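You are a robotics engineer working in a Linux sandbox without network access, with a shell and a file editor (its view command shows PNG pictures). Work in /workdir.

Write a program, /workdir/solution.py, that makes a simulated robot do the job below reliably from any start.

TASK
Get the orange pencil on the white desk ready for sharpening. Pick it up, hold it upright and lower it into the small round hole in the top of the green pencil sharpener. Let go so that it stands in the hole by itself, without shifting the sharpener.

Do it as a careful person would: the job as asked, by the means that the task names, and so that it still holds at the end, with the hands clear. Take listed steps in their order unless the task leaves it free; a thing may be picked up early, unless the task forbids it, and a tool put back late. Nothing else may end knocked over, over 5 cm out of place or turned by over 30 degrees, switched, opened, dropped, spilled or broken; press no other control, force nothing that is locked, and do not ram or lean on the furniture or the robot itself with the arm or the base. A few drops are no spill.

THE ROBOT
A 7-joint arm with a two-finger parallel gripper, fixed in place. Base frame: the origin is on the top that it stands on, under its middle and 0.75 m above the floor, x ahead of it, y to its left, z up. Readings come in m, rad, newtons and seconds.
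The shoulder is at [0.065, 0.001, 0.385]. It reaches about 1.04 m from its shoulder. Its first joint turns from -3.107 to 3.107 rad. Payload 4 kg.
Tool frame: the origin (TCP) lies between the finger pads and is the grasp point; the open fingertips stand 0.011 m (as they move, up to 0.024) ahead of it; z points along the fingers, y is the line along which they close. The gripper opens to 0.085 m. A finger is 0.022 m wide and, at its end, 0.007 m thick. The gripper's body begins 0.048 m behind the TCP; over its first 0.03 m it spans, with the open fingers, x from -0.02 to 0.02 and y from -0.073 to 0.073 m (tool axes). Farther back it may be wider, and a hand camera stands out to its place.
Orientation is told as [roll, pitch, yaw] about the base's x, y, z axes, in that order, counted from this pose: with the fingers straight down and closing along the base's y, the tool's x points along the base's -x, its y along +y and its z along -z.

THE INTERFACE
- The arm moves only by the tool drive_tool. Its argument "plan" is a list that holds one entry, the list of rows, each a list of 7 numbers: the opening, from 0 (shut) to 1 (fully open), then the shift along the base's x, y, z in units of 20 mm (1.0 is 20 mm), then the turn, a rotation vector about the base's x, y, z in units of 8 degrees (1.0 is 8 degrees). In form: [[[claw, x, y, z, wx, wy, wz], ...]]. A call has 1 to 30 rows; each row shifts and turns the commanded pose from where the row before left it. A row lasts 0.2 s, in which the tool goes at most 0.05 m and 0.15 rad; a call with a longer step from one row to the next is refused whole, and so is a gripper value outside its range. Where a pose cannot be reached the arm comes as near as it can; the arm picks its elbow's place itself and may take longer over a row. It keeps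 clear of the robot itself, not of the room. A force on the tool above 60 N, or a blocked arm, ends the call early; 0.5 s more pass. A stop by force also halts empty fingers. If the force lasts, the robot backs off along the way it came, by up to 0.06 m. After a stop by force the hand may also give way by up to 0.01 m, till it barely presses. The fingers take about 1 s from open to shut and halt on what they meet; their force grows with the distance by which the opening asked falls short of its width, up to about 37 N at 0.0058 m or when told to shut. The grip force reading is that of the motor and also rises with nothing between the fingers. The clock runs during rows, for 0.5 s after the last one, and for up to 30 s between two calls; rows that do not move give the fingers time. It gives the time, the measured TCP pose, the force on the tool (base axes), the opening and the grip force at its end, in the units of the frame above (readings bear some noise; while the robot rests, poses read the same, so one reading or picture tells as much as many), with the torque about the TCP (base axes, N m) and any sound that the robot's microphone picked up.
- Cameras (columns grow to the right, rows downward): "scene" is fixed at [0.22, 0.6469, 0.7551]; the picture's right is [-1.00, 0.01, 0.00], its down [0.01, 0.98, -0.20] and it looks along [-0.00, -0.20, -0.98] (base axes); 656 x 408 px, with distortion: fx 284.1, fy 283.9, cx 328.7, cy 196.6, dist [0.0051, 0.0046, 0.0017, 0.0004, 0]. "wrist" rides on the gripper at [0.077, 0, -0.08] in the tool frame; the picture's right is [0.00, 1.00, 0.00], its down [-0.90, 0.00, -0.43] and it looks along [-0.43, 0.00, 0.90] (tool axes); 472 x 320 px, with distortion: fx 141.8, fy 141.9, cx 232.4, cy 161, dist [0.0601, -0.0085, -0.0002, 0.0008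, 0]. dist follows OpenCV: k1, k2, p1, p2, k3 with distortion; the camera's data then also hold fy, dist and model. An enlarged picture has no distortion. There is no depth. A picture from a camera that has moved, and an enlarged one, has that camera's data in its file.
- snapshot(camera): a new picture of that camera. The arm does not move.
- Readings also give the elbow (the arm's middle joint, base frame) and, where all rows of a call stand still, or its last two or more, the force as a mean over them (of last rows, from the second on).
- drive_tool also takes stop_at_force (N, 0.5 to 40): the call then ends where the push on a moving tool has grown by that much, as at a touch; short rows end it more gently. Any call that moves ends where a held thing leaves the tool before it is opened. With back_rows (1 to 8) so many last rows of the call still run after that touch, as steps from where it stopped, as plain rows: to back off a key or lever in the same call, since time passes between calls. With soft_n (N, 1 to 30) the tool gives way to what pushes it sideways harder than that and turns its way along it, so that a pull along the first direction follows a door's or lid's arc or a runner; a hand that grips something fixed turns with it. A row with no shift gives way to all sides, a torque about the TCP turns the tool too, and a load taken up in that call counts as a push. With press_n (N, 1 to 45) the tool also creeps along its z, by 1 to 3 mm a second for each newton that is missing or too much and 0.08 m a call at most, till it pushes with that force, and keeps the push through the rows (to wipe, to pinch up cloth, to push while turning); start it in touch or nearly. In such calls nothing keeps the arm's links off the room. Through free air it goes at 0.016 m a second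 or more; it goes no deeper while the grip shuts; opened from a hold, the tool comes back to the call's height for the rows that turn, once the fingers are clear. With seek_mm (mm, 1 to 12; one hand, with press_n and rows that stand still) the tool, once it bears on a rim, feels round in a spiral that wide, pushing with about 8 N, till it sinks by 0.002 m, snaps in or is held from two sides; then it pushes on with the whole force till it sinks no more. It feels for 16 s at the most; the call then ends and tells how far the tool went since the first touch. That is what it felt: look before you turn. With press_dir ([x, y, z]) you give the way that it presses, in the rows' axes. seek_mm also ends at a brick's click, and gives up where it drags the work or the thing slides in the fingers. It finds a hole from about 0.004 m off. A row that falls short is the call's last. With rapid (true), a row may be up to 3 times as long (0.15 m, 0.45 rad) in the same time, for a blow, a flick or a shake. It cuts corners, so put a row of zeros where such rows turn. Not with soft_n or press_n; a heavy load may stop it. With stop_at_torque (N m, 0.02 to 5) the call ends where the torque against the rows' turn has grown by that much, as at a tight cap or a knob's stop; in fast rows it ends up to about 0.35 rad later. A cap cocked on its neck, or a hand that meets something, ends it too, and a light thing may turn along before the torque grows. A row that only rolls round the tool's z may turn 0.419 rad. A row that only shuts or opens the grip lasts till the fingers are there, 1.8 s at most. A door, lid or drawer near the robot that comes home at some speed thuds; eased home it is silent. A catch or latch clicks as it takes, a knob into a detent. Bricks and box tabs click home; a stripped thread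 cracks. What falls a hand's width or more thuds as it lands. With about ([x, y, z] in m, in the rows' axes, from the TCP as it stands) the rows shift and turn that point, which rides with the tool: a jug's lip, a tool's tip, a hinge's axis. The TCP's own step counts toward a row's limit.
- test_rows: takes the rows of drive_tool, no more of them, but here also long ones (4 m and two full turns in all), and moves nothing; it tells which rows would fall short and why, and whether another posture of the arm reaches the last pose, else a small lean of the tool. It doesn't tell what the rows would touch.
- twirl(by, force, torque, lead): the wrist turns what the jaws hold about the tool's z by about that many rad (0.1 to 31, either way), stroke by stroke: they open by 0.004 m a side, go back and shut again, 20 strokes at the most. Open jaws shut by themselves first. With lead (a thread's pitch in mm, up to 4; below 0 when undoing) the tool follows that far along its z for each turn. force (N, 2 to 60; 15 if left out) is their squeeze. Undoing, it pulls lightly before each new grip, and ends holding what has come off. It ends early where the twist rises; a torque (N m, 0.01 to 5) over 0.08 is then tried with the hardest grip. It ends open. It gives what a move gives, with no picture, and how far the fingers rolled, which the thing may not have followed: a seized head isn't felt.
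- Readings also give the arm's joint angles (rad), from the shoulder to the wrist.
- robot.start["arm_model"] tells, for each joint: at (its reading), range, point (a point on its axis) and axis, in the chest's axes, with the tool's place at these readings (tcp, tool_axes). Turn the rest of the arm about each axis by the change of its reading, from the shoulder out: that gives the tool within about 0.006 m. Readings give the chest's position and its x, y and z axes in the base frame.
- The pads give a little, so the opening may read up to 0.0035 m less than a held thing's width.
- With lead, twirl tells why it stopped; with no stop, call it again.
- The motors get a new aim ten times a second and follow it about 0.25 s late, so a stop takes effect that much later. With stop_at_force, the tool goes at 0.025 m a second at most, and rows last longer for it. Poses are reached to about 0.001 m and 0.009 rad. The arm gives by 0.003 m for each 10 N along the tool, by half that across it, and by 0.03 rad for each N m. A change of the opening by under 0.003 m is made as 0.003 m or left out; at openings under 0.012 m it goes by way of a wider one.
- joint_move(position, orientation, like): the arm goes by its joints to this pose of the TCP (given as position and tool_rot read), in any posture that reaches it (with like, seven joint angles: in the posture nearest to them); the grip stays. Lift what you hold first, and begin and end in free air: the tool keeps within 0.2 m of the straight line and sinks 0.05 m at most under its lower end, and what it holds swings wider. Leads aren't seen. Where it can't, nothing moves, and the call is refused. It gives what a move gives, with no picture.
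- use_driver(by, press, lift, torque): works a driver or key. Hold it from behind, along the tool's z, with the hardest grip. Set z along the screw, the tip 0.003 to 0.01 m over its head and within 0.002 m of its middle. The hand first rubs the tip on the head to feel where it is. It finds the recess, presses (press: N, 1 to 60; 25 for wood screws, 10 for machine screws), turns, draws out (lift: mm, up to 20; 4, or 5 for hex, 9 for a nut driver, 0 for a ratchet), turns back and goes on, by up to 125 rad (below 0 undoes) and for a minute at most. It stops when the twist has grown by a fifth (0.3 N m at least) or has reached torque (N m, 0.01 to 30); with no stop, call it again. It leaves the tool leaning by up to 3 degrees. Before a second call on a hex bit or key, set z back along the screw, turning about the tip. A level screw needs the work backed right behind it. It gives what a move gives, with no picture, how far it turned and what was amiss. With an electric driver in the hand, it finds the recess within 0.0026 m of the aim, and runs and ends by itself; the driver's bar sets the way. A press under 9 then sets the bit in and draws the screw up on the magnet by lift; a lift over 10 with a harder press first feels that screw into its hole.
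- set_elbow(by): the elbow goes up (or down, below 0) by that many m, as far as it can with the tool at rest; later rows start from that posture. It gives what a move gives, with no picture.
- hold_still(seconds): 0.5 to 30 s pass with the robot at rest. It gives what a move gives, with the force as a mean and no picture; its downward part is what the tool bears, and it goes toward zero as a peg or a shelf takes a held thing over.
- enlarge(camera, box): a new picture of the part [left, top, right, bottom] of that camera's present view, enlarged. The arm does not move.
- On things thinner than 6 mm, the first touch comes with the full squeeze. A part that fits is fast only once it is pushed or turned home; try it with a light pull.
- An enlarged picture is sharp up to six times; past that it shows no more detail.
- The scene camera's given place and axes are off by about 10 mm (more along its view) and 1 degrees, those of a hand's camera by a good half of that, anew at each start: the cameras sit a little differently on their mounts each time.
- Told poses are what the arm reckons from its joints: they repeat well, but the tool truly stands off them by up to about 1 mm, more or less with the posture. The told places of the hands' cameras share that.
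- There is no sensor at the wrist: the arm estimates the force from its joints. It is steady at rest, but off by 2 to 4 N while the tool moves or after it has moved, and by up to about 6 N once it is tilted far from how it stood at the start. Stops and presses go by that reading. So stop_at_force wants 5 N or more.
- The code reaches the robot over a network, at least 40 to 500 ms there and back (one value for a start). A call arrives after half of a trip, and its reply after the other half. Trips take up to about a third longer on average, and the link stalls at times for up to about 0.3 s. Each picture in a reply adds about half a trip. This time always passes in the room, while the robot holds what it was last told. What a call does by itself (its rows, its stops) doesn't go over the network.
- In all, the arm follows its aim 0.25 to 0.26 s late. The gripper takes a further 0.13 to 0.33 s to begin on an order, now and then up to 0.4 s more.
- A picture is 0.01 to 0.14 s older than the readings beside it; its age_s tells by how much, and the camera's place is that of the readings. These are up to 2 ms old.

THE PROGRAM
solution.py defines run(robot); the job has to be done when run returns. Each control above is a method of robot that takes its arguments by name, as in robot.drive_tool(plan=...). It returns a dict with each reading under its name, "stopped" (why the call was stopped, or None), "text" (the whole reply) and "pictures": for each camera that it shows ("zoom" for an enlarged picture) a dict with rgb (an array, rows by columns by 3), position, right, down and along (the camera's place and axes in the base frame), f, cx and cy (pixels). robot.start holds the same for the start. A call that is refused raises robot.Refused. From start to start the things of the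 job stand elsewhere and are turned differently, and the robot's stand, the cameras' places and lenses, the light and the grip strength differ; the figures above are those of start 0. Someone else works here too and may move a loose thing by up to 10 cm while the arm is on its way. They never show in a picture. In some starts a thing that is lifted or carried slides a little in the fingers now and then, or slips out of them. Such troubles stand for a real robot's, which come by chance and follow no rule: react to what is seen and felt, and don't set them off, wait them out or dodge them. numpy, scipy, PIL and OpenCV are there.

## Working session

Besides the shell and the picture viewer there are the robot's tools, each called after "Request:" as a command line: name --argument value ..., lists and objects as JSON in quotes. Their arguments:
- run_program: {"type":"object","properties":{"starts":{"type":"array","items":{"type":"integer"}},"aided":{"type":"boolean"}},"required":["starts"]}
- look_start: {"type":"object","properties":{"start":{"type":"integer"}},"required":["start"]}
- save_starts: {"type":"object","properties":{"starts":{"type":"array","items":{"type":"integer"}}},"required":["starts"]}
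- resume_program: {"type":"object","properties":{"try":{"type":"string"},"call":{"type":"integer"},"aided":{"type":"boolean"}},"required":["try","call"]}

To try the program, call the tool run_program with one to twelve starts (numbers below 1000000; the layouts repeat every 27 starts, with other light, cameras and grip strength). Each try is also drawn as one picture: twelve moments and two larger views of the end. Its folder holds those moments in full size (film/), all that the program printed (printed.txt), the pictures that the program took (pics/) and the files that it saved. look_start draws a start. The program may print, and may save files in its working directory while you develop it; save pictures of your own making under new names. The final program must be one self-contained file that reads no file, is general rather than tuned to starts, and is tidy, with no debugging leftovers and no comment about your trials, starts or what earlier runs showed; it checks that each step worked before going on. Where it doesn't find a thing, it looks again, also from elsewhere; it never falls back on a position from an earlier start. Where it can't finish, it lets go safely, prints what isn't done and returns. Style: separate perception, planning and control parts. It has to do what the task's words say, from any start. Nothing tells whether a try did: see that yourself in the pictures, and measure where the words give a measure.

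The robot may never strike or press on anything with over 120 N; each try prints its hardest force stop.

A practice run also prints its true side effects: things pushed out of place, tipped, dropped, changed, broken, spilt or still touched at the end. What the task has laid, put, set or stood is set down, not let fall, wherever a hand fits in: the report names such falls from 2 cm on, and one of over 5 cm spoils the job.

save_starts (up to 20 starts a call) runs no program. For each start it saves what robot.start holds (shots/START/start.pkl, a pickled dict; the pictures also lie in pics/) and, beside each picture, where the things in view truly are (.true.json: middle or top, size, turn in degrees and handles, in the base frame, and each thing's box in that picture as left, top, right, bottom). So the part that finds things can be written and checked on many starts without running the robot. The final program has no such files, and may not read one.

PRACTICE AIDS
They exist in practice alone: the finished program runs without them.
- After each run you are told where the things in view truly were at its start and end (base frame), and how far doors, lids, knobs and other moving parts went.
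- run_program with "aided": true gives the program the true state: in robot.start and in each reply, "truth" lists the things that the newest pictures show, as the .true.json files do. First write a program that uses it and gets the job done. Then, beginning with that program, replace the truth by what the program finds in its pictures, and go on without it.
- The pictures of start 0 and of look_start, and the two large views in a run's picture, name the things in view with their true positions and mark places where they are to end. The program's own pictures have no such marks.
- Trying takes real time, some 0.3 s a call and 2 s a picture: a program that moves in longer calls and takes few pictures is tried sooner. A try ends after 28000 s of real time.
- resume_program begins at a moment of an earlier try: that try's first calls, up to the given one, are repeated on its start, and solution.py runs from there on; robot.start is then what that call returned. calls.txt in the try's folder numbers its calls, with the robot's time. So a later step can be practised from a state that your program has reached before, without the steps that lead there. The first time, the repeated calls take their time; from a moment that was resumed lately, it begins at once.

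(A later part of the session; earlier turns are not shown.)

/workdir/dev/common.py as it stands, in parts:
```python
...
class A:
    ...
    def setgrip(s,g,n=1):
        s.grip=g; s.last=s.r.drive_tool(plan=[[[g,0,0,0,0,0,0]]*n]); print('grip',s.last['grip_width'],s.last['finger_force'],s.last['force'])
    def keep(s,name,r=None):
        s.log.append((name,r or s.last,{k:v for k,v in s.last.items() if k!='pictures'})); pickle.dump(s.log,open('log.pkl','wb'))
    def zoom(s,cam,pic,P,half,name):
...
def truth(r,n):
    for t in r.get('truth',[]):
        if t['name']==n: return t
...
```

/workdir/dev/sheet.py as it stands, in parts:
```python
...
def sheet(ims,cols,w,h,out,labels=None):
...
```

View /workdir/dev/o.png

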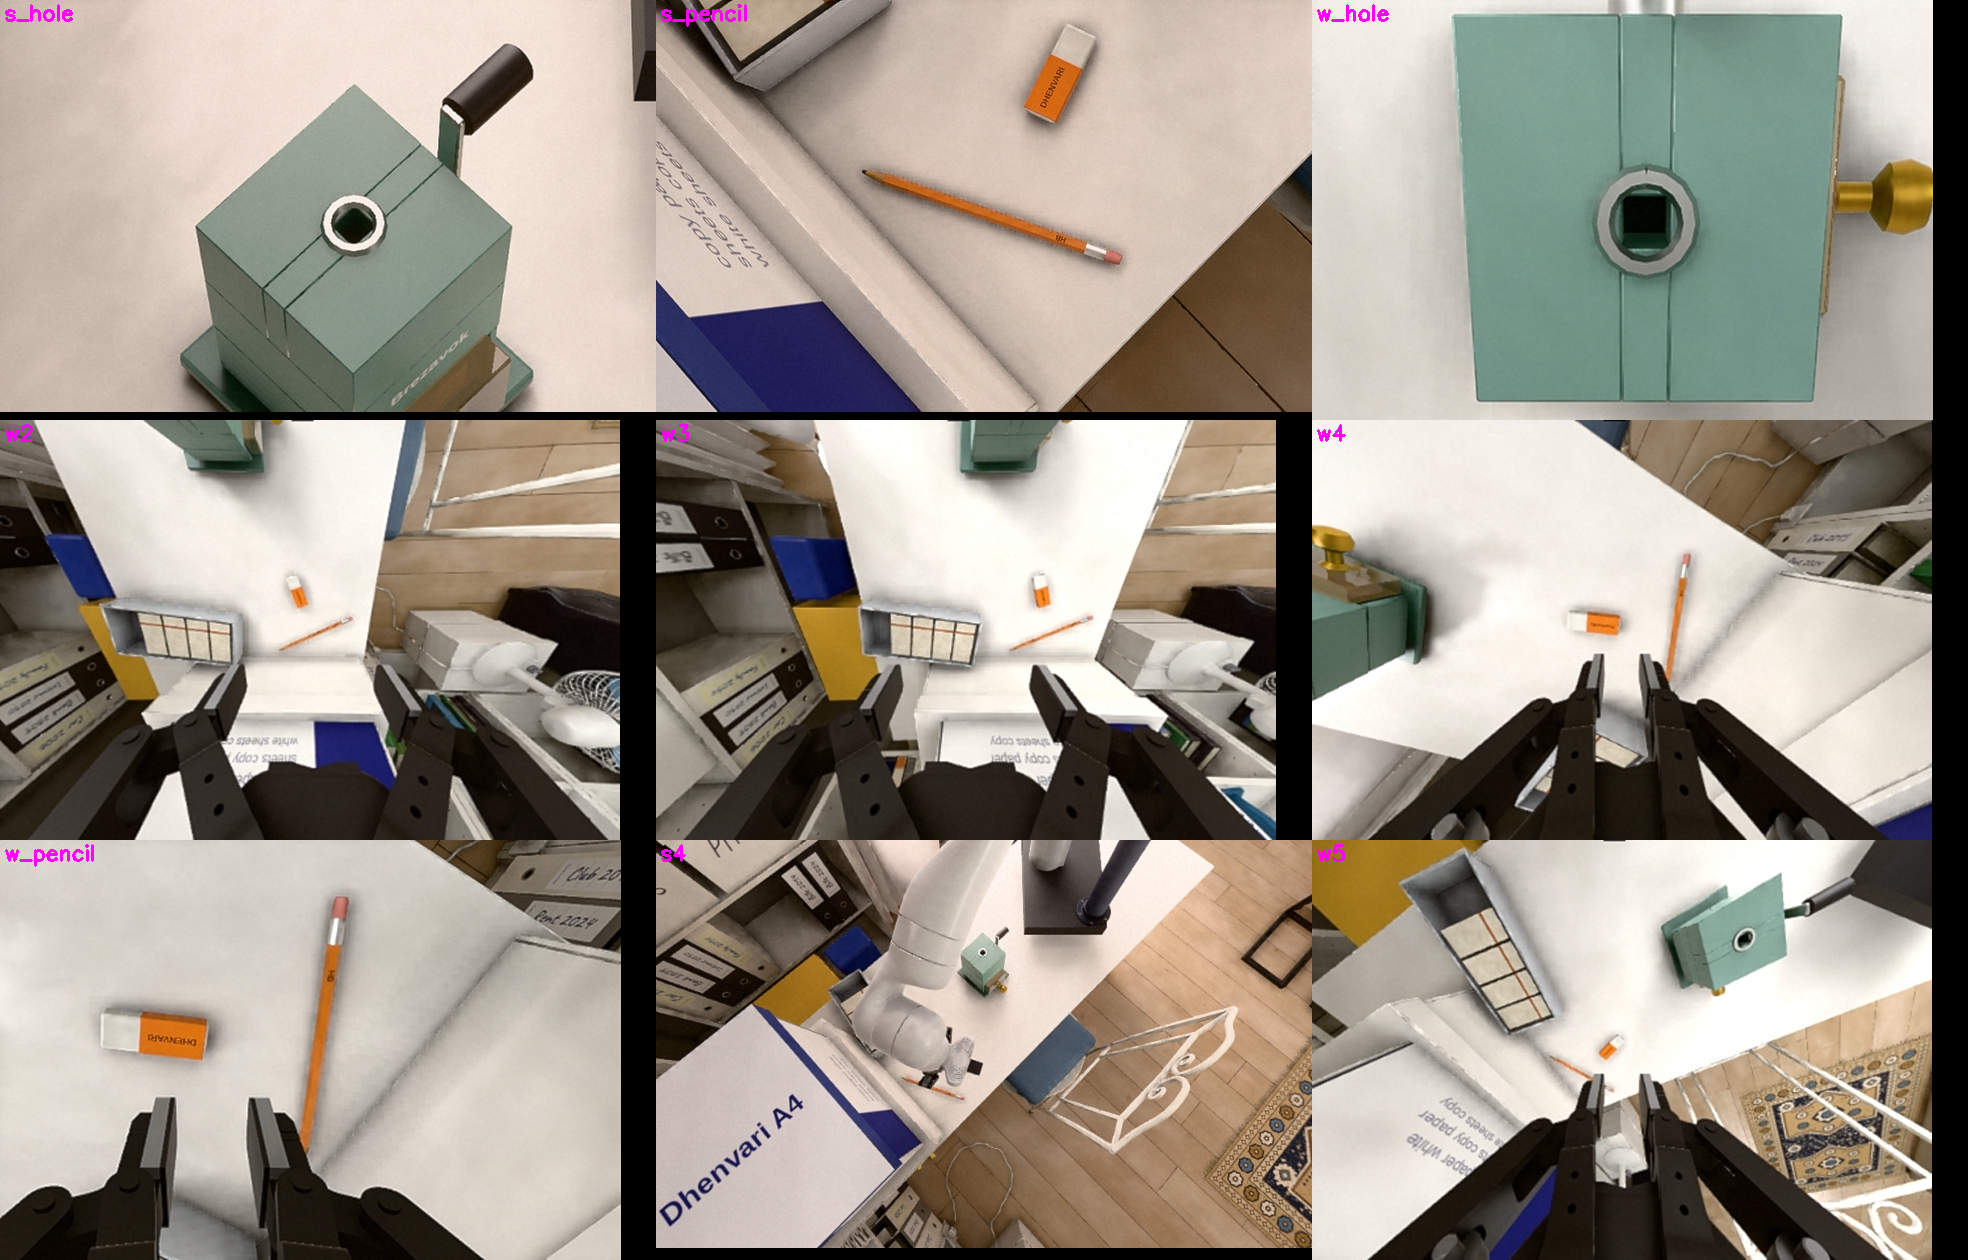

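```bash
cd /workdir
cat dev/common.py > solution.py; cat >> solution.py <<'E'
def frame(z,x):
    z=z/np.linalg.norm(z); x=x-z*(x@z); x/=np.linalg.norm(x); return np.c_[x,np.cross(z,x),z]
class B(A):
    def __init__(s,r):
        A.__init__(s,r); s.cp=s.p; s.cR=s.R
    def go(s,p,R=None,step=0.04,still=0,**k):
        R=s.cR if R is None else R
        d=np.array(p)-s.cp; w=Rot.from_matrix(R@s.cR.T).as_rotvec()
        n=int(max(1,np.ceil(np.linalg.norm(d)/step),np.ceil(np.linalg.norm(w)/0.13)))
        rows=[[float(s.grip),*map(float,d/n/0.02),*map(float,np.degrees(w)/n/8)]]*n+[[s.grip,0,0,0,0,0,0]]*still
        s.last=s.r.drive_tool(plan=[rows],**k); s.cp=np.array(p); s.cR=R
        s.say('go %s'%np.round(d*1000,1))
    def say(s,n):
        print(n,'err',np.round(1000*(s.p-s.cp),1),np.round(1000*Rot.from_matrix(s.R@s.cR.T).as_rotvec(),1),s.last['stopped'],s.last['force'],s.last['joint angles'],s.last['time'])
def run(robot):
    a=B(robot)
    h=np.array(truth(robot.start,'sharpener hole')['top']); h[2]=0.125
    c=np.array(truth(robot.start,'pencil')['centre'])
    a.keep('start',robot.start)
    sc=robot.start['pictures']['scene']
    a.zoom('scene',sc,h,34,'s_hole'); a.zoom('scene',sc,c,55,'s_pencil')
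    up=np.array([0,0,1.]); u=(c-h)*[1,1,0]; u/=np.linalg.norm(u); r=(h-[.06,0,0])*[1,1,0]; r/=np.linalg.norm(r); v=np.cross(up,r)
    cam=h+[0,0,0.29]
    R=frame(c+0.1*up-cam,v)
    for k,o in enumerate([0.06*v,-0.06*v,0*v,0.06*R[:,1],-0.06*R[:,1]]):
        a.go(cam+o-R@[0.077,0,-0.08],R,still=1)
        s=robot.snapshot(camera='wrist'); a.keep('survey%d'%k,s)
        if k==0: print({k:v for k,v in s.items() if k not in('pictures','truth')})
    for k,(z,x) in enumerate([(-up,v-r),(-up+0.5*r,v),(-up-0.6*v,v),(-up,r+0.2*v)]):
        R=frame(z,x)
        a.go(h-R@[0.045,0,0.09],R,still=1)
        s=robot.snapshot(camera='wrist'); a.keep('cal%d'%k,s)
        a.zoom('wrist',s['pictures']['wrist'],h,27,'calz%d'%k)
    a.last=robot.hold_still(seconds=1); a.say('hold')
    for d in ([1,0,0],[1,0,0],[-.5,0,0],[-.5,0,0],[0,.5,0],[0,.5,0],[0,-1,0],[0,0,2],[0,0,-2],[0,0,-10],[0,0,10],[0,0,0]):
        a.go(a.cp+np.array(d)/1000)
    a.go(h+[0,0,0.15],frame(-up,v))
    e=v*0.9-0.4*r
    a.setgrip(0.1)
    a.go(h+[0,0,0.12]+0.02*e,frame(-e,-up))
    s=robot.snapshot(camera='wrist'); a.keep('side',s)
    a.zoom('wrist',s['pictures']['wrist'],h,27,'sidez')
    a.keep('sides',robot.snapshot(camera='scene'))
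    print(robot.test_rows(plan=[[[1,0,0,2,0,0,0],[1,0,0,0,0,0,10]]]))
    a.go(h+[0,0,0.2],frame(-e+0.3*up,r))
    s=robot.snapshot(camera='wrist'); a.keep('up',s)
    a.keep('ups',robot.snapshot(camera='scene'))
E
```

```text
(no output)
```

Request:
run_program --starts '[4,23,9]' --aided true

```text
start 4: the program ran to its end; ended at 47 s after 47 calls; force stops 0; side effects: none; picture: runs/004_start4/film.png
truly, at the start (base frame, m): pencil middle [0.399, 0.63, 0.004], turned 138.0 degrees; sharpener hole top [0.265, 0.336, 0.085], turned 45.0 degrees; sharpener crank middle [0.223, 0.294, 0.122], turned to 0.0 degrees (shut 0.0, open 360.0); pencil sharpener middle [0.265, 0.336, 0.063], turned -135.0 degrees; shavings drawer middle [0.239, 0.362, 0.028], slid to 0.0 (shut 0.0, open 0.052); eraser middle [0.353, 0.566, 0.006], turned -115.0 degrees
truly, at the end (base frame, m): pencil middle [0.399, 0.63, 0.004], turned 138.0 degrees; sharpener hole top [0.265, 0.336, 0.085], turned 45.0 degrees; sharpener crank middle [0.223, 0.294, 0.122], turned to 0.0 degrees (shut 0.0, open 360.0); pencil sharpener middle [0.265, 0.336, 0.063], turned -135.0 degrees; shavings drawer middle [0.239, 0.362, 0.028], slid to 0.0 (shut 0.0, open 0.052); eraser middle [0.353, 0.566, 0.006], turned -115.0 degrees; banded card bundle middle [0.523, 0.525, 0.025], turned -143.0 degrees; banded card bundle middle [0.547, 0.493, 0.025], turned -143.0 degrees; banded card bundle middle [0.571, 0.461, 0.025], turned -143.0 degrees; card tray middle [0.573, 0.46, 0.025], turned -143.0 degrees; banded card bundle middle [0.596, 0.429, 0.025], turned -143.0 degrees
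truly, parts that move: sharpener crank turns from 0 (shut) to 360 (open) degrees: 0 at the start, 0 to 0 on the way, 0 at the end; shavings drawer slides from 0 (shut) to 52 (open) mm: 0 at the start, 0 to 0 on the way, 0 at the end
452, -0.4232]), 'down': array([-0.2051,  0.3738,  0.9046]), 'along': array([0.9228, 0.382 , 0.0512]), 'f': 865.0, 'cx': -301.1, 'cy': 582.1, 'age_s': 0.037, 'rgb': (319, 472, 3)}
{'stopped': None, 'text': "would fall short: row 2 (row 2: the arm would meet the robot's body; short by 0.0 m and 1.344 rad; no clear posture reaches the last pose from here; it does with the tool turned by [-0.244, 0.017, 0.07] rad about the base axes)", 'would fall short': "row 2 (row 2: the arm would meet the robot's body; short by 0.0 m and 1.344 rad; no clear posture reaches the last pose from here; it does with the tool turned by [-0.244, 0.017, 0.07] rad about the base axes)", 'truth': [{'name': 'pencil', 'centre': [0.399, 0.63, 0.004], 'size': [0.172, 0.008, 0.008], 'yaw': 138.0, 'tilt': 0, 'foot_top_z': [0.0, 0.008]}, {'name': 'sharpener hole', 'top': [0.265, 0.336, 0.085], 'size': [0.011, 0.011], 'yaw': 45.0}, {'name': 'sharpener crank', 'centre': [0.223, 0.294, 0.122], 'handles': [[0.217, 0.288, 0.135]], 'moves': 'turns', 'axis': [-0.71, -0.71, 0.0], 'pivot': [0.237, 0.308, 0.09], 'now': 0.0, 'shut_open': [0.0, 360.0]}, {'name': 'pencil sharpener', 'centre': [0.265, 0.336, 0.063], 'size': [0.1, 0.11, 0.125], 'yaw': -135.0, 'tilt': 0, 'foot_top_z': [0.0, 0.125]}, {'name': 'shavings drawer', 'centre': [0.239, 0.362, 0.028], 'handles': [[0.209, 0.392, 0.03]], 'moves': 'slides', 'axis': [-0.71, 0.71, 0.0], 'now': 0.0, 'shut_open': [0.0, 0.052]}, {'name': 'eraser', 'centre': [0.353, 0.566, 0.006], 'size': [0.062, 0.022, 0.012], 'yaw': -115.0, 'tilt': 0, 'foot_top_z':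 [0.0, 0.012]}, {'name': 'banded card bundle', 'centre': [0.523, 0.525, 0.025], 'size': [0.084, 0.036, 0.042], 'yaw': -143.0, 'tilt': 0, 'foot_top_z': [0.004, 0.046]}, {'name': 'banded card bundle', 'centre': [0.547, 0.493, 0.025], 'size': [0.084, 0.036, 0.042], 'yaw': -143.0, 'tilt': 0, 'foot_top_z': [0.004, 0.046]}, {'name': 'banded card bundle', 'centre': [0.571, 0.461, 0.025], 'size': [0.084, 0.036, 0.042], 'yaw': -143.0, 'tilt': 0, 'foot_top_z': [0.004, 0.046]}, {'name': 'card tray', 'centre': [0.573, 0.46, 0.025], 'size': [0.1, 0.22, 0.05], 'yaw': -143.0, 'tilt': 0, 'foot_top_z': [0.0, 0.05]}, {'name': 'banded card bundle', 'centre': [0.596, 0.429, 0.025], 'size': [0.084, 0.036, 0.042], 'yaw': -143.0, 'tilt': 0, 'foot_top_z': [0.004, 0.046]}], 'pictures': {}}
go [19.5 -2.5 80. ] err [  3.1 -24.7 -87.7] [-1858.1   317.5   255.2] None [-1.9, 0.3, -2.3] [1.435, 1.096, -0.607, 2.463, 1.559, 1.817, 0.063] 46.8

start 23: the program ran to its end; ended at 48 s after 47 calls; force stops 0; side effects: none; picture: runs/004_start23/film.png
truly, at the start (base frame, m): pencil middle [0.411, 0.495, 0.004], turned -135.0 degrees; sharpener hole top [0.23, 0.301, 0.085], turned 45.0 degrees; sharpener crank middle [0.188, 0.259, 0.122], turned to 0.0 degrees (shut 0.0, open 360.0); pencil sharpener middle [0.23, 0.301, 0.063], turned -135.0 degrees; shavings drawer middle [0.204, 0.326, 0.028], slid to 0.0 (shut 0.0, open 0.052)
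truly, at the end (base frame, m): pencil middle [0.411, 0.495, 0.004], turned -135.0 degrees; sharpener hole top [0.23, 0.301, 0.085], turned 45.0 degrees; sharpener crank middle [0.188, 0.259, 0.122], turned to 0.0 degrees (shut 0.0, open 360.0); pencil sharpener middle [0.23, 0.301, 0.063], turned -135.0 degrees; shavings drawer middle [0.204, 0.326, 0.028], slid to 0.0 (shut 0.0, open 0.052); eraser middle [0.318, 0.53, 0.006], turned -115.0 degrees; banded card bundle middle [0.488, 0.49, 0.025], turned -143.0 degrees; banded card bundle middle [0.512, 0.458, 0.025], turned -143.0 degrees; banded card bundle middle [0.536, 0.426, 0.025], turned -143.0 degrees; card tray middle [0.537, 0.424, 0.025], turned -143.0 degrees
truly, parts that move: sharpener crank turns from 0 (shut) to 360 (open) degrees: 0 at the start, 0 to 0 on the way, 0 at the end; shavings drawer slides from 0 (shut) to 52 (open) mm: 0 at the start, 0 to 0 on the way, 0 at the end
1.9 -30. ] err [ 8.6 17.3 10. ] [-99.4  33.1 -55.1] None [-1.7, 2.1, 3.4] [1.894, 1.105, -0.075, 1.972, 1.063, 1.641, 0.127] 44.5
refused [197, 0, 251, -32] -32 is not a number from 0 to 320
{'stopped': None, 'text': "would fall short: row 2 (row 2: the arm would meet the robot's body; short by 0.0 m and 1.012 rad; no clear posture reaches the last pose from here; it does with the tool turned by [0.314, -0.105, 0.401] rad about the base axes)", 'would fall short': "row 2 (row 2: the arm would meet the robot's body; short by 0.0 m and 1.012 rad; no clear posture reaches the last pose from here; it does with the tool turned by [0.314, -0.105, 0.401] rad about the base axes)", 'truth': [{'name': 'pencil', 'centre': [0.411, 0.495, 0.004], 'size': [0.172, 0.008, 0.008], 'yaw': -135.0, 'tilt': 0, 'foot_top_z': [0.0, 0.008]},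 {'name': 'sharpener hole', 'top': [0.23, 0.301, 0.085], 'size': [0.011, 0.011], 'yaw': 45.0}, {'name': 'sharpener crank', 'centre': [0.188, 0.259, 0.122], 'handles': [[0.182, 0.252, 0.135]], 'moves': 'turns', 'axis': [-0.71, -0.71, 0.0], 'pivot': [0.201, 0.272, 0.09], 'now': 0.0, 'shut_open': [0.0, 360.0]}, {'name': 'pencil sharpener', 'centre': [0.23, 0.301, 0.063], 'size': [0.1, 0.11, 0.125], 'yaw': -135.0, 'tilt': 0, 'foot_top_z': [0.0, 0.125]}, {'name': 'shavings drawer', 'centre': [0.204, 0.326, 0.028], 'handles': [[0.173, 0.357, 0.03]], 'moves': 'slides', 'axis': [-0.71, 0.71, 0.0], 'now': 0.0, 'shut_open': [0.0, 0.052]}, {'name': 'eraser', 'centre': [0.318, 0.53, 0.006], 'size': [0.062, 0.022, 0.012], 'yaw': -115.0, 'tilt': 0, 'foot_top_z': [0.0, 0.012]}, {'name': 'banded card bundle', 'centre': [0.488, 0.49, 0.025], 'size': [0.084, 0.036, 0.042], 'yaw': -143.0, 'tilt': 0, 'foot_top_z': [0.004, 0.046]}, {'name': 'banded card bundle', 'centre': [0.512, 0.458, 0.025], 'size': [0.084, 0.036, 0.042], 'yaw': -143.0, 'tilt': 0, 'foot_top_z': [0.004, 0.046]}, {'name': 'banded card bundle', 'centre': [0.536, 0.426, 0.025], 'size': [0.084, 0.036, 0.042], 'yaw': -143.0, 'tilt': 0, 'foot_top_z': [0.004, 0.046]}, {'name': 'card tray', 'centre': [0.537, 0.424, 0.025], 'size': [0.1, 0.22, 0.05], 'yaw': -143.0, 'tilt': 0, 'foot_top_z': [0.0, 0.05]}, {'name': 'banded card bundle', 'centre': [0.56, 0.394, 0.025], 'size': [0.084, 0.036, 0.042], 'yaw': -143.0, 'tilt': 0, 'foot_top_z': [0.004, 0.046]}], 'pictures': {}}
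go [19.6 -1.9 80. ] err [ 9.  16.8 10. ] [-96.6  74.5 -13.4] None [-2.8, 5.8, 4.3] [1.887, 1.093, -0.028, 2.08, 1.15, 1.81, -1.375] 47.7

start 9: the program ran to its end; ended at 46 s after 47 calls; force stops 0; side effects: none; picture: runs/004_start9/film.png
truly, at the start (base frame, m): pencil middle [0.324, 0.682, 0.004], turned 140.0 degrees; sharpener hole top [0.23, 0.371, 0.085], turned 45.0 degrees; sharpener crank middle [0.188, 0.33, 0.122], turned to 0.0 degrees (shut 0.0, open 360.0); pencil sharpener middle [0.23, 0.371, 0.063], turned -135.0 degrees; shavings drawer middle [0.204, 0.397, 0.028], slid to 0.0 (shut 0.0, open 0.052)
truly, at the end (base frame, m): pencil middle [0.324, 0.682, 0.004], turned 140.0 degrees; sharpener hole top [0.23, 0.371, 0.085], turned 45.0 degrees; sharpener crank middle [0.188, 0.33, 0.122], turned to 0.0 degrees (shut 0.0, open 360.0); pencil sharpener middle [0.23, 0.371, 0.063], turned -135.0 degrees; shavings drawer middle [0.204, 0.397, 0.028], slid to 0.0 (shut 0.0, open 0.052); eraser middle [0.318, 0.601, 0.006], turned -115.0 degrees; banded card bundle middle [0.488, 0.561, 0.025], turned -143.0 degrees; banded card bundle middle [0.512, 0.529, 0.025], turned -143.0 degrees; banded card bundle middle [0.536, 0.497, 0.025], turned -143.0 degrees
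truly, parts that move: sharpener crank turns from 0 (shut) to 360 (open) degrees: 0 at the start, 0 to 0 on the way, 0 at the end; shavings drawer slides from 0 (shut) to 52 (open) mm: 0 at the start, 0 to 0 on the way, 0 at the end; desk left drawer slides from 0 (shut) to 320 (open) mm: 0 at the start, 0 to 0 on the way, 0 at the end
-0.9, -0.8]
go [-19.7   0.2 -30. ] err [0.6 1.1 0.1] [3.1 2.2 2.4] None [-0.3, 2.1, -0.3] [1.894, 1.15, -0.105, 1.918, 1.203, 1.684, 0.031] 42.3
sidez [201, 0, 255, 12] {'position': array([0.1311, 0.3736, 0.1687]), 'right': array([0.0091, 1.    , 0.0023]), 'down': array([-0.4297,  0.0018,  0.903 ]), 'along': array([ 0.9029, -0.0092,  0.4297]), 'f': 1304.9, 'cx': 275.4, 'cy': 1398.4, 'age_s': 0.03, 'rgb': (319, 472, 3)}
{'stopped': None, 'text': "would fall short: row 2 (row 2: the arm would meet the robot's body; short by 0.0 m and 0.977 rad; no clear posture reaches the last pose from here; it does with the tool turned by [0.0, 0.0, 0.524] rad about the base axes)", 'would fall short': "row 2 (row 2: the arm would meet the robot's body; short by 0.0 m and 0.977 rad; no clear posture reaches the last pose from here; it does with the tool turned by [0.0, 0.0, 0.524] rad about the base axes)", 'truth': [{'name': 'pencil', 'centre': [0.324, 0.682, 0.004], 'size': [0.172, 0.008, 0.008], 'yaw': 140.0, 'tilt': 0, 'foot_top_z': [0.0, 0.008]}, {'name': 'sharpener hole', 'top': [0.23, 0.371, 0.085], 'size': [0.011, 0.011], 'yaw': 45.0}, {'name': 'pencil sharpener', 'centre': [0.23, 0.371, 0.063], 'size': [0.1, 0.11, 0.125], 'yaw': -135.0, 'tilt': 0, 'foot_top_z': [0.0, 0.125]}, {'name': 'shavings drawer', 'centre': [0.204, 0.397, 0.028], 'handles': [[0.173, 0.428, 0.03]], 'moves': 'slides', 'axis': [-0.71, 0.71, 0.0], 'now': 0.0, 'shut_open': [0.0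, 0.052]}, {'name': 'eraser', 'centre': [0.318, 0.601, 0.006], 'size': [0.062, 0.022, 0.012], 'yaw': -115.0, 'tilt': 0, 'foot_top_z': [0.0, 0.012]}, {'name': 'banded card bundle', 'centre': [0.488, 0.561, 0.025], 'size': [0.084, 0.036, 0.042], 'yaw': -143.0, 'tilt': 0, 'foot_top_z': [0.004, 0.046]}, {'name': 'banded card bundle', 'centre': [0.512, 0.529, 0.025], 'size': [0.084, 0.036, 0.042], 'yaw': -143.0, 'tilt': 0, 'foot_top_z': [0.004, 0.046]}, {'name': 'banded card bundle', 'centre': [0.536, 0.497, 0.025], 'size': [0.084, 0.036, 0.042], 'yaw': -143.0, 'tilt': 0, 'foot_top_z': [0.004, 0.046]}, {'name': 'card tray', 'centre': [0.537, 0.495, 0.025], 'size': [0.1, 0.22, 0.05], 'yaw': -143.0, 'tilt': 0, 'foot_top_z': [0.0, 0.05]}, {'name': 'banded card bundle', 'centre': [0.56, 0.465, 0.025], 'size': [0.084, 0.036, 0.042], 'yaw': -143.0, 'tilt': 0, 'foot_top_z': [0.004, 0.046]}], 'pictures': {}}
go [19.7 -0.2 80. ] err [0.4 1.  0. ] [6.2 1.5 0.7] None [0.7, 1.4, 0.3] [1.878, 1.169, -0.019, 1.944, 1.251, 1.89, -1.426] 45.7
```

```bash
cd /workdir && grep -E "^(go|hold)" runs/004_start4/printed.txt | cut -c1-170; grep -E "^(go|hold)" runs/004_start23/printed.txt | cut -c1-170 | tail -16; cat > dev/show.py <<'E'
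import pickle,sys
sys.path.insert(0,'dev')
from sheet import sheet
ims=[];lab=[]
for a in sys.argv[1:]:
    d,ns=a.split(':'); L=pickle.load(open(f'runs/{d}/log.pkl','rb'))
    for n,r,st in L:
        if n in ns.split(','):
            for c,p in r['pictures'].items(): ims.append(p['rgb']);lab.append(d[4:]+' '+n)
sheet(ims,3,560,370,'dev/o.png',lab)
E
python3 dev/show.py 004_start4:survey2,calz0,calz1,calz2,sidez,sides 004_start9:survey2,calz3,sides,up 004_start23:survey2,sides
```

```text
go [71.9  5.2 17.7] err [ 0.7 -0.  -0.1] [-3.8  0.7  0.9] None [0.0, -0.5, -3.2] [-0.152, 0.204, -1.14, 2.32, -0.265, -0.054, 1.998] 4.1
go [102.4 -62.5   0. ] err [ 0.2 -0.2  0. ] [-3.8  0.7  0.9] None [-0.8, -1.2, -1.8] [-0.543, 0.44, -1.264, 2.203, -0.044, 0.094, 2.136] 6.0
go [-51.2  31.2   0. ] err [ 0.1  0.8 -0.1] [-3.8  0.7  0.9] None [0.4, -1.4, -0.4] [-0.403, 0.323, -1.248, 2.278, -0.108, 0.007, 2.032] 7.3
go [21.8 35.7 43.1] err [-0.1 -0.2  0.6] [-5.6  1.6  1. ] None [0.2, -1.4, -2.1] [-0.3, 0.272, -1.175, 2.093, -0.113, 0.183, 1.976] 8.6
go [-43.5 -71.3 -86.2] err [0.2 0.4 0.3] [-2.1 -0.2  0.8] None [0.5, 0.0, 0.0] [-0.435, 0.412, -1.248, 2.456, -0.164, -0.194, 2.171] 10.4
go [-26.4  29.7 -96.8] err [ 0.9  0.6 -0.5] [-4.9 -1.2  4.4] None [-0.6, -0.1, 0.5] [0.613, 0.581, -0.489, 1.838, 0.367, 0.819, 2.094] 13.1
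go [-26.3 -68.4  -9.5] err [ 0.5  0.1 -0.3] [-1.6 -1.4 -0.2] None [-0.2, -0.4, -1.2] [0.607, 0.337, -0.253, 2.531, 0.003, -0.171, 1.761] 15.6
go [-24.   61.8  19.8] err [ 18.5 -45.7 -15.4] [496.4 161.2  95.3] None [0.9, -1.3, -0.7] [1.433, 0.33, 0.468, 2.419, -0.201, 0.073, 1.78] 17.5
go [ -8.9 -46.3 -10.3] err [ 22.5 -24.1 -11. ] [ 136.6 -449.7  605.9] None [-0.2, -0.1, -0.5] [0.265, 0.632, -1.161, 2.529, 1.737, 0.843, -0.984] 24.7
hold err [ 22.6 -24.  -10.9] [ 136.5 -451.7  605.6] None [-0.2, -0.2, -0.6] [0.265, 0.63, -1.159, 2.529, 1.737, 0.843, -0.984] 26.6
go [1. 0. 0.] err [ 22.6 -24.  -10.8] [ 134.5 -451.7  606.1] None [-0.9, -0.2, -1.2] [0.264, 0.632, -1.159, 2.529, 1.737, 0.843, -0.981] 27.4
go [1. 0. 0.] err [ 22.6 -24.1 -10.9] [ 134.5 -451.7  606.1] None [-1.2, -0.1, -1.5] [0.26, 0.632, -1.157, 2.527, 1.738, 0.841, -0.977] 28.1
go [-0.5  0.   0. ] err [ 23.  -24.2 -10.9] [ 134.5 -451.7  606.1] None [-1.3, -0.1, -1.5] [0.26, 0.632, -1.157, 2.527, 1.738, 0.841, -0.977] 28.9
go [-0.5  0.   0. ] err [ 22.6 -23.9 -10.8] [ 134.5 -451.7  606.1] None [-0.6, -0.5, -1.3] [0.264, 0.632, -1.159, 2.529, 1.738, 0.843, -0.983] 29.7
go [0.  0.5 0. ] err [ 22.7 -23.4 -11. ] [ 134.5 -451.7  606.1] None [-0.3, -0.2, -2.2] [0.267, 0.632, -1.157, 2.525, 1.737, 0.845, -0.981] 30.5
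go [0.  0.5 0. ] err [ 22.6 -24.  -11.1] [ 134.5 -451.7  606.1] None [-0.3, -0.2, -2.2] [0.267, 0.632, -1.157, 2.525, 1.737, 0.845, -0.981] 31.3
go [ 0. -1.  0.] err [ 22.6 -23.  -11.1] [ 134.5 -451.7  606.1] None [-0.3, -0.3, -2.2] [0.267, 0.632, -1.157, 2.525, 1.737, 0.845, -0.981] 32.1
go [0. 0. 2.] err [ 22.6 -23.7 -10.2] [ 135.  -451.6  608.1] None [-0.8, -0.3, -2.5] [0.258, 0.621, -1.164, 2.525, 1.723, 0.836, -0.967] 32.9
go [ 0.  0. -2.] err [ 22.5 -23.7 -10.6] [ 134.5 -451.7  606.1] None [-0.8, -1.5, -2.8] [0.264, 0.63, -1.159, 2.527, 1.735, 0.841, -0.979] 33.7
go [  0.   0. -10.] err [ 23.6 -22.  -10.7] [ 138.  -444.6  607.2] None [-0.4, -0.6, -1.8] [0.199, 1.005, -1.499, 2.529, 1.696, 1.314, -0.951] 34.9
go [ 0.  0. 10.] err [ 22.6 -23.3 -10.3] [ 138.5 -448.5  609.7] None [0.8, 0.2, -3.1] [0.182, 0.974, -1.532, 2.524, 1.658, 1.304, -0.929] 35.7
go [0. 0. 0.] err [ 23.1 -24.  -10.6] [ 136.5 -448.5  610.2] None [0.8, 0.1, -2.6] [0.18, 0.976, -1.532, 2.524, 1.66, 1.304, -0.927] 36.5
go [14.4 42.3 60. ] err [ 21.2 -27.8 -13.9] [477.   20.4 511.1] stopped in row 11: the arm was blocked; the commanded pose is now the measured one [0.7, -1.0, -2.4] [-0.2
go [-19.5   2.5 -30. ] err [ 21.2 -27.5 -13.2] [-476.7  328.3  399.2] None [-1.2, 0.4, 0.0] [1.374, 1.077, -0.674, 2.428, 1.541, 1.805, 0.223] 45.2
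go [19.5 -2.5 80. ] err [  3.1 -24.7 -87.7] [-1858.1   317.5   255.2] None [-1.9, 0.3, -2.3] [1.435, 1.096, -0.607, 2.463, 1.559, 1.817, 0.063] 46.8
hold err [ 8.8 17.7  9.1] [44.3 48.  99.4] None [0.1, -0.3, 0.1] [0.897, 0.319, -0.086, 2.182, -0.063, 0.635, 0.428] 27.7
go [1. 0. 0.] err [ 9.  18.1  9.1] [44.3 48.  99.4] None [-0.2, -0.1, -0.1] [0.894, 0.321, -0.086, 2.18, -0.063, 0.637, 0.429] 28.4
go [1. 0. 0.] err [ 8.7 18.5  9.1] [44.3 48.  99.4] None [0.3, 0.9, -0.2] [0.892, 0.323, -0.086, 2.178, -0.063, 0.637, 0.431] 29.2
go [-0.5  0.   0. ] err [ 9.1 18.4  9. ] [44.3 48.  99.4] None [0.3, 0.9, -0.2] [0.894, 0.323, -0.086, 2.178, -0.063, 0.637, 0.431] 29.9
go [-0.5  0.   0. ] err [ 8.8 17.8  9. ] [ 44.2  48.1 101.4] None [0.6, 1.5, -1.2] [0.895, 0.321, -0.086, 2.18, -0.063, 0.635, 0.429] 30.7
go [0.  0.5 0. ] err [ 8.9 17.4  9.1] [ 44.2  48.1 101.4] None [0.7, 1.5, -1.1] [0.894, 0.321, -0.086, 2.18, -0.063, 0.635, 0.429] 31.4
go [0.  0.5 0. ] err [ 8.4 18.   8.9] [ 44.2  48.1 101.4] None [0.6, 1.1, -1.4] [0.897, 0.321, -0.087, 2.178, -0.063, 0.637, 0.426] 32.1
go [ 0. -1.  0.] err [ 8.7 17.9  8.8] [44.3 48.  99.4] None [0.8, 1.0, -0.7] [0.894, 0.321, -0.087, 2.18, -0.063, 0.635, 0.429] 32.9
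go [0. 0. 2.] err [ 8.6 18.   8.8] [46.2 47.5 99.4] None [-0.4, 1.0, -2.2] [0.894, 0.316, -0.087, 2.178, -0.063, 0.642, 0.428] 33.6
go [ 0.  0. -2.] err [ 8.5 18.   8.6] [ 44.   47.1 101.3] None [0.9, 1.0, -2.0] [0.894, 0.321, -0.087, 2.18, -0.063, 0.635, 0.429] 34.4
go [  0.   0. -10.] err [ 8.8 17.2  8.6] [ 42.6  49.6 101.3] None [0.0, 1.1, -0.5] [0.92, 0.344, -0.052, 2.194, -0.084, 0.602, 0.456] 35.1
go [ 0.  0. 10.] err [ 8.7 17.8  9. ] [ 42.5  49.6 102.3] None [-0.2, 0.9, -0.5] [0.92, 0.321, -0.052, 2.178, -0.08, 0.641, 0.45] 35.9
go [0. 0. 0.] err [ 8.7 17.7  8.9] [ 42.6  49.6 101.3] None [-0.2, 0.4, 0.4] [0.92, 0.321, -0.054, 2.178, -0.08, 0.641, 0.45] 36.6
go [13.  42.8 60. ] err [ 9.1 18.2  9.3] [-41.6  48.7 102.8] None [1.4, 0.5, -2.9] [0.742, 0.358, -0.393, 1.885, 0.134, 0.988, 1.536] 39.4
go [-19.6   1.9 -30. ] err [ 8.6 17.3 10. ] [-99.4  33.1 -55.1] None [-1.7, 2.1, 3.4] [1.894, 1.105, -0.075, 1.972, 1.063, 1.641, 0.127] 44.5
go [19.6 -1.9 80. ] err [ 9.  16.8 10. ] [-96.6  74.5 -13.4] None [-2.8, 5.8, 4.3] [1.887, 1.093, -0.028, 2.08, 1.15, 1.81, -1.375] 47.7
```

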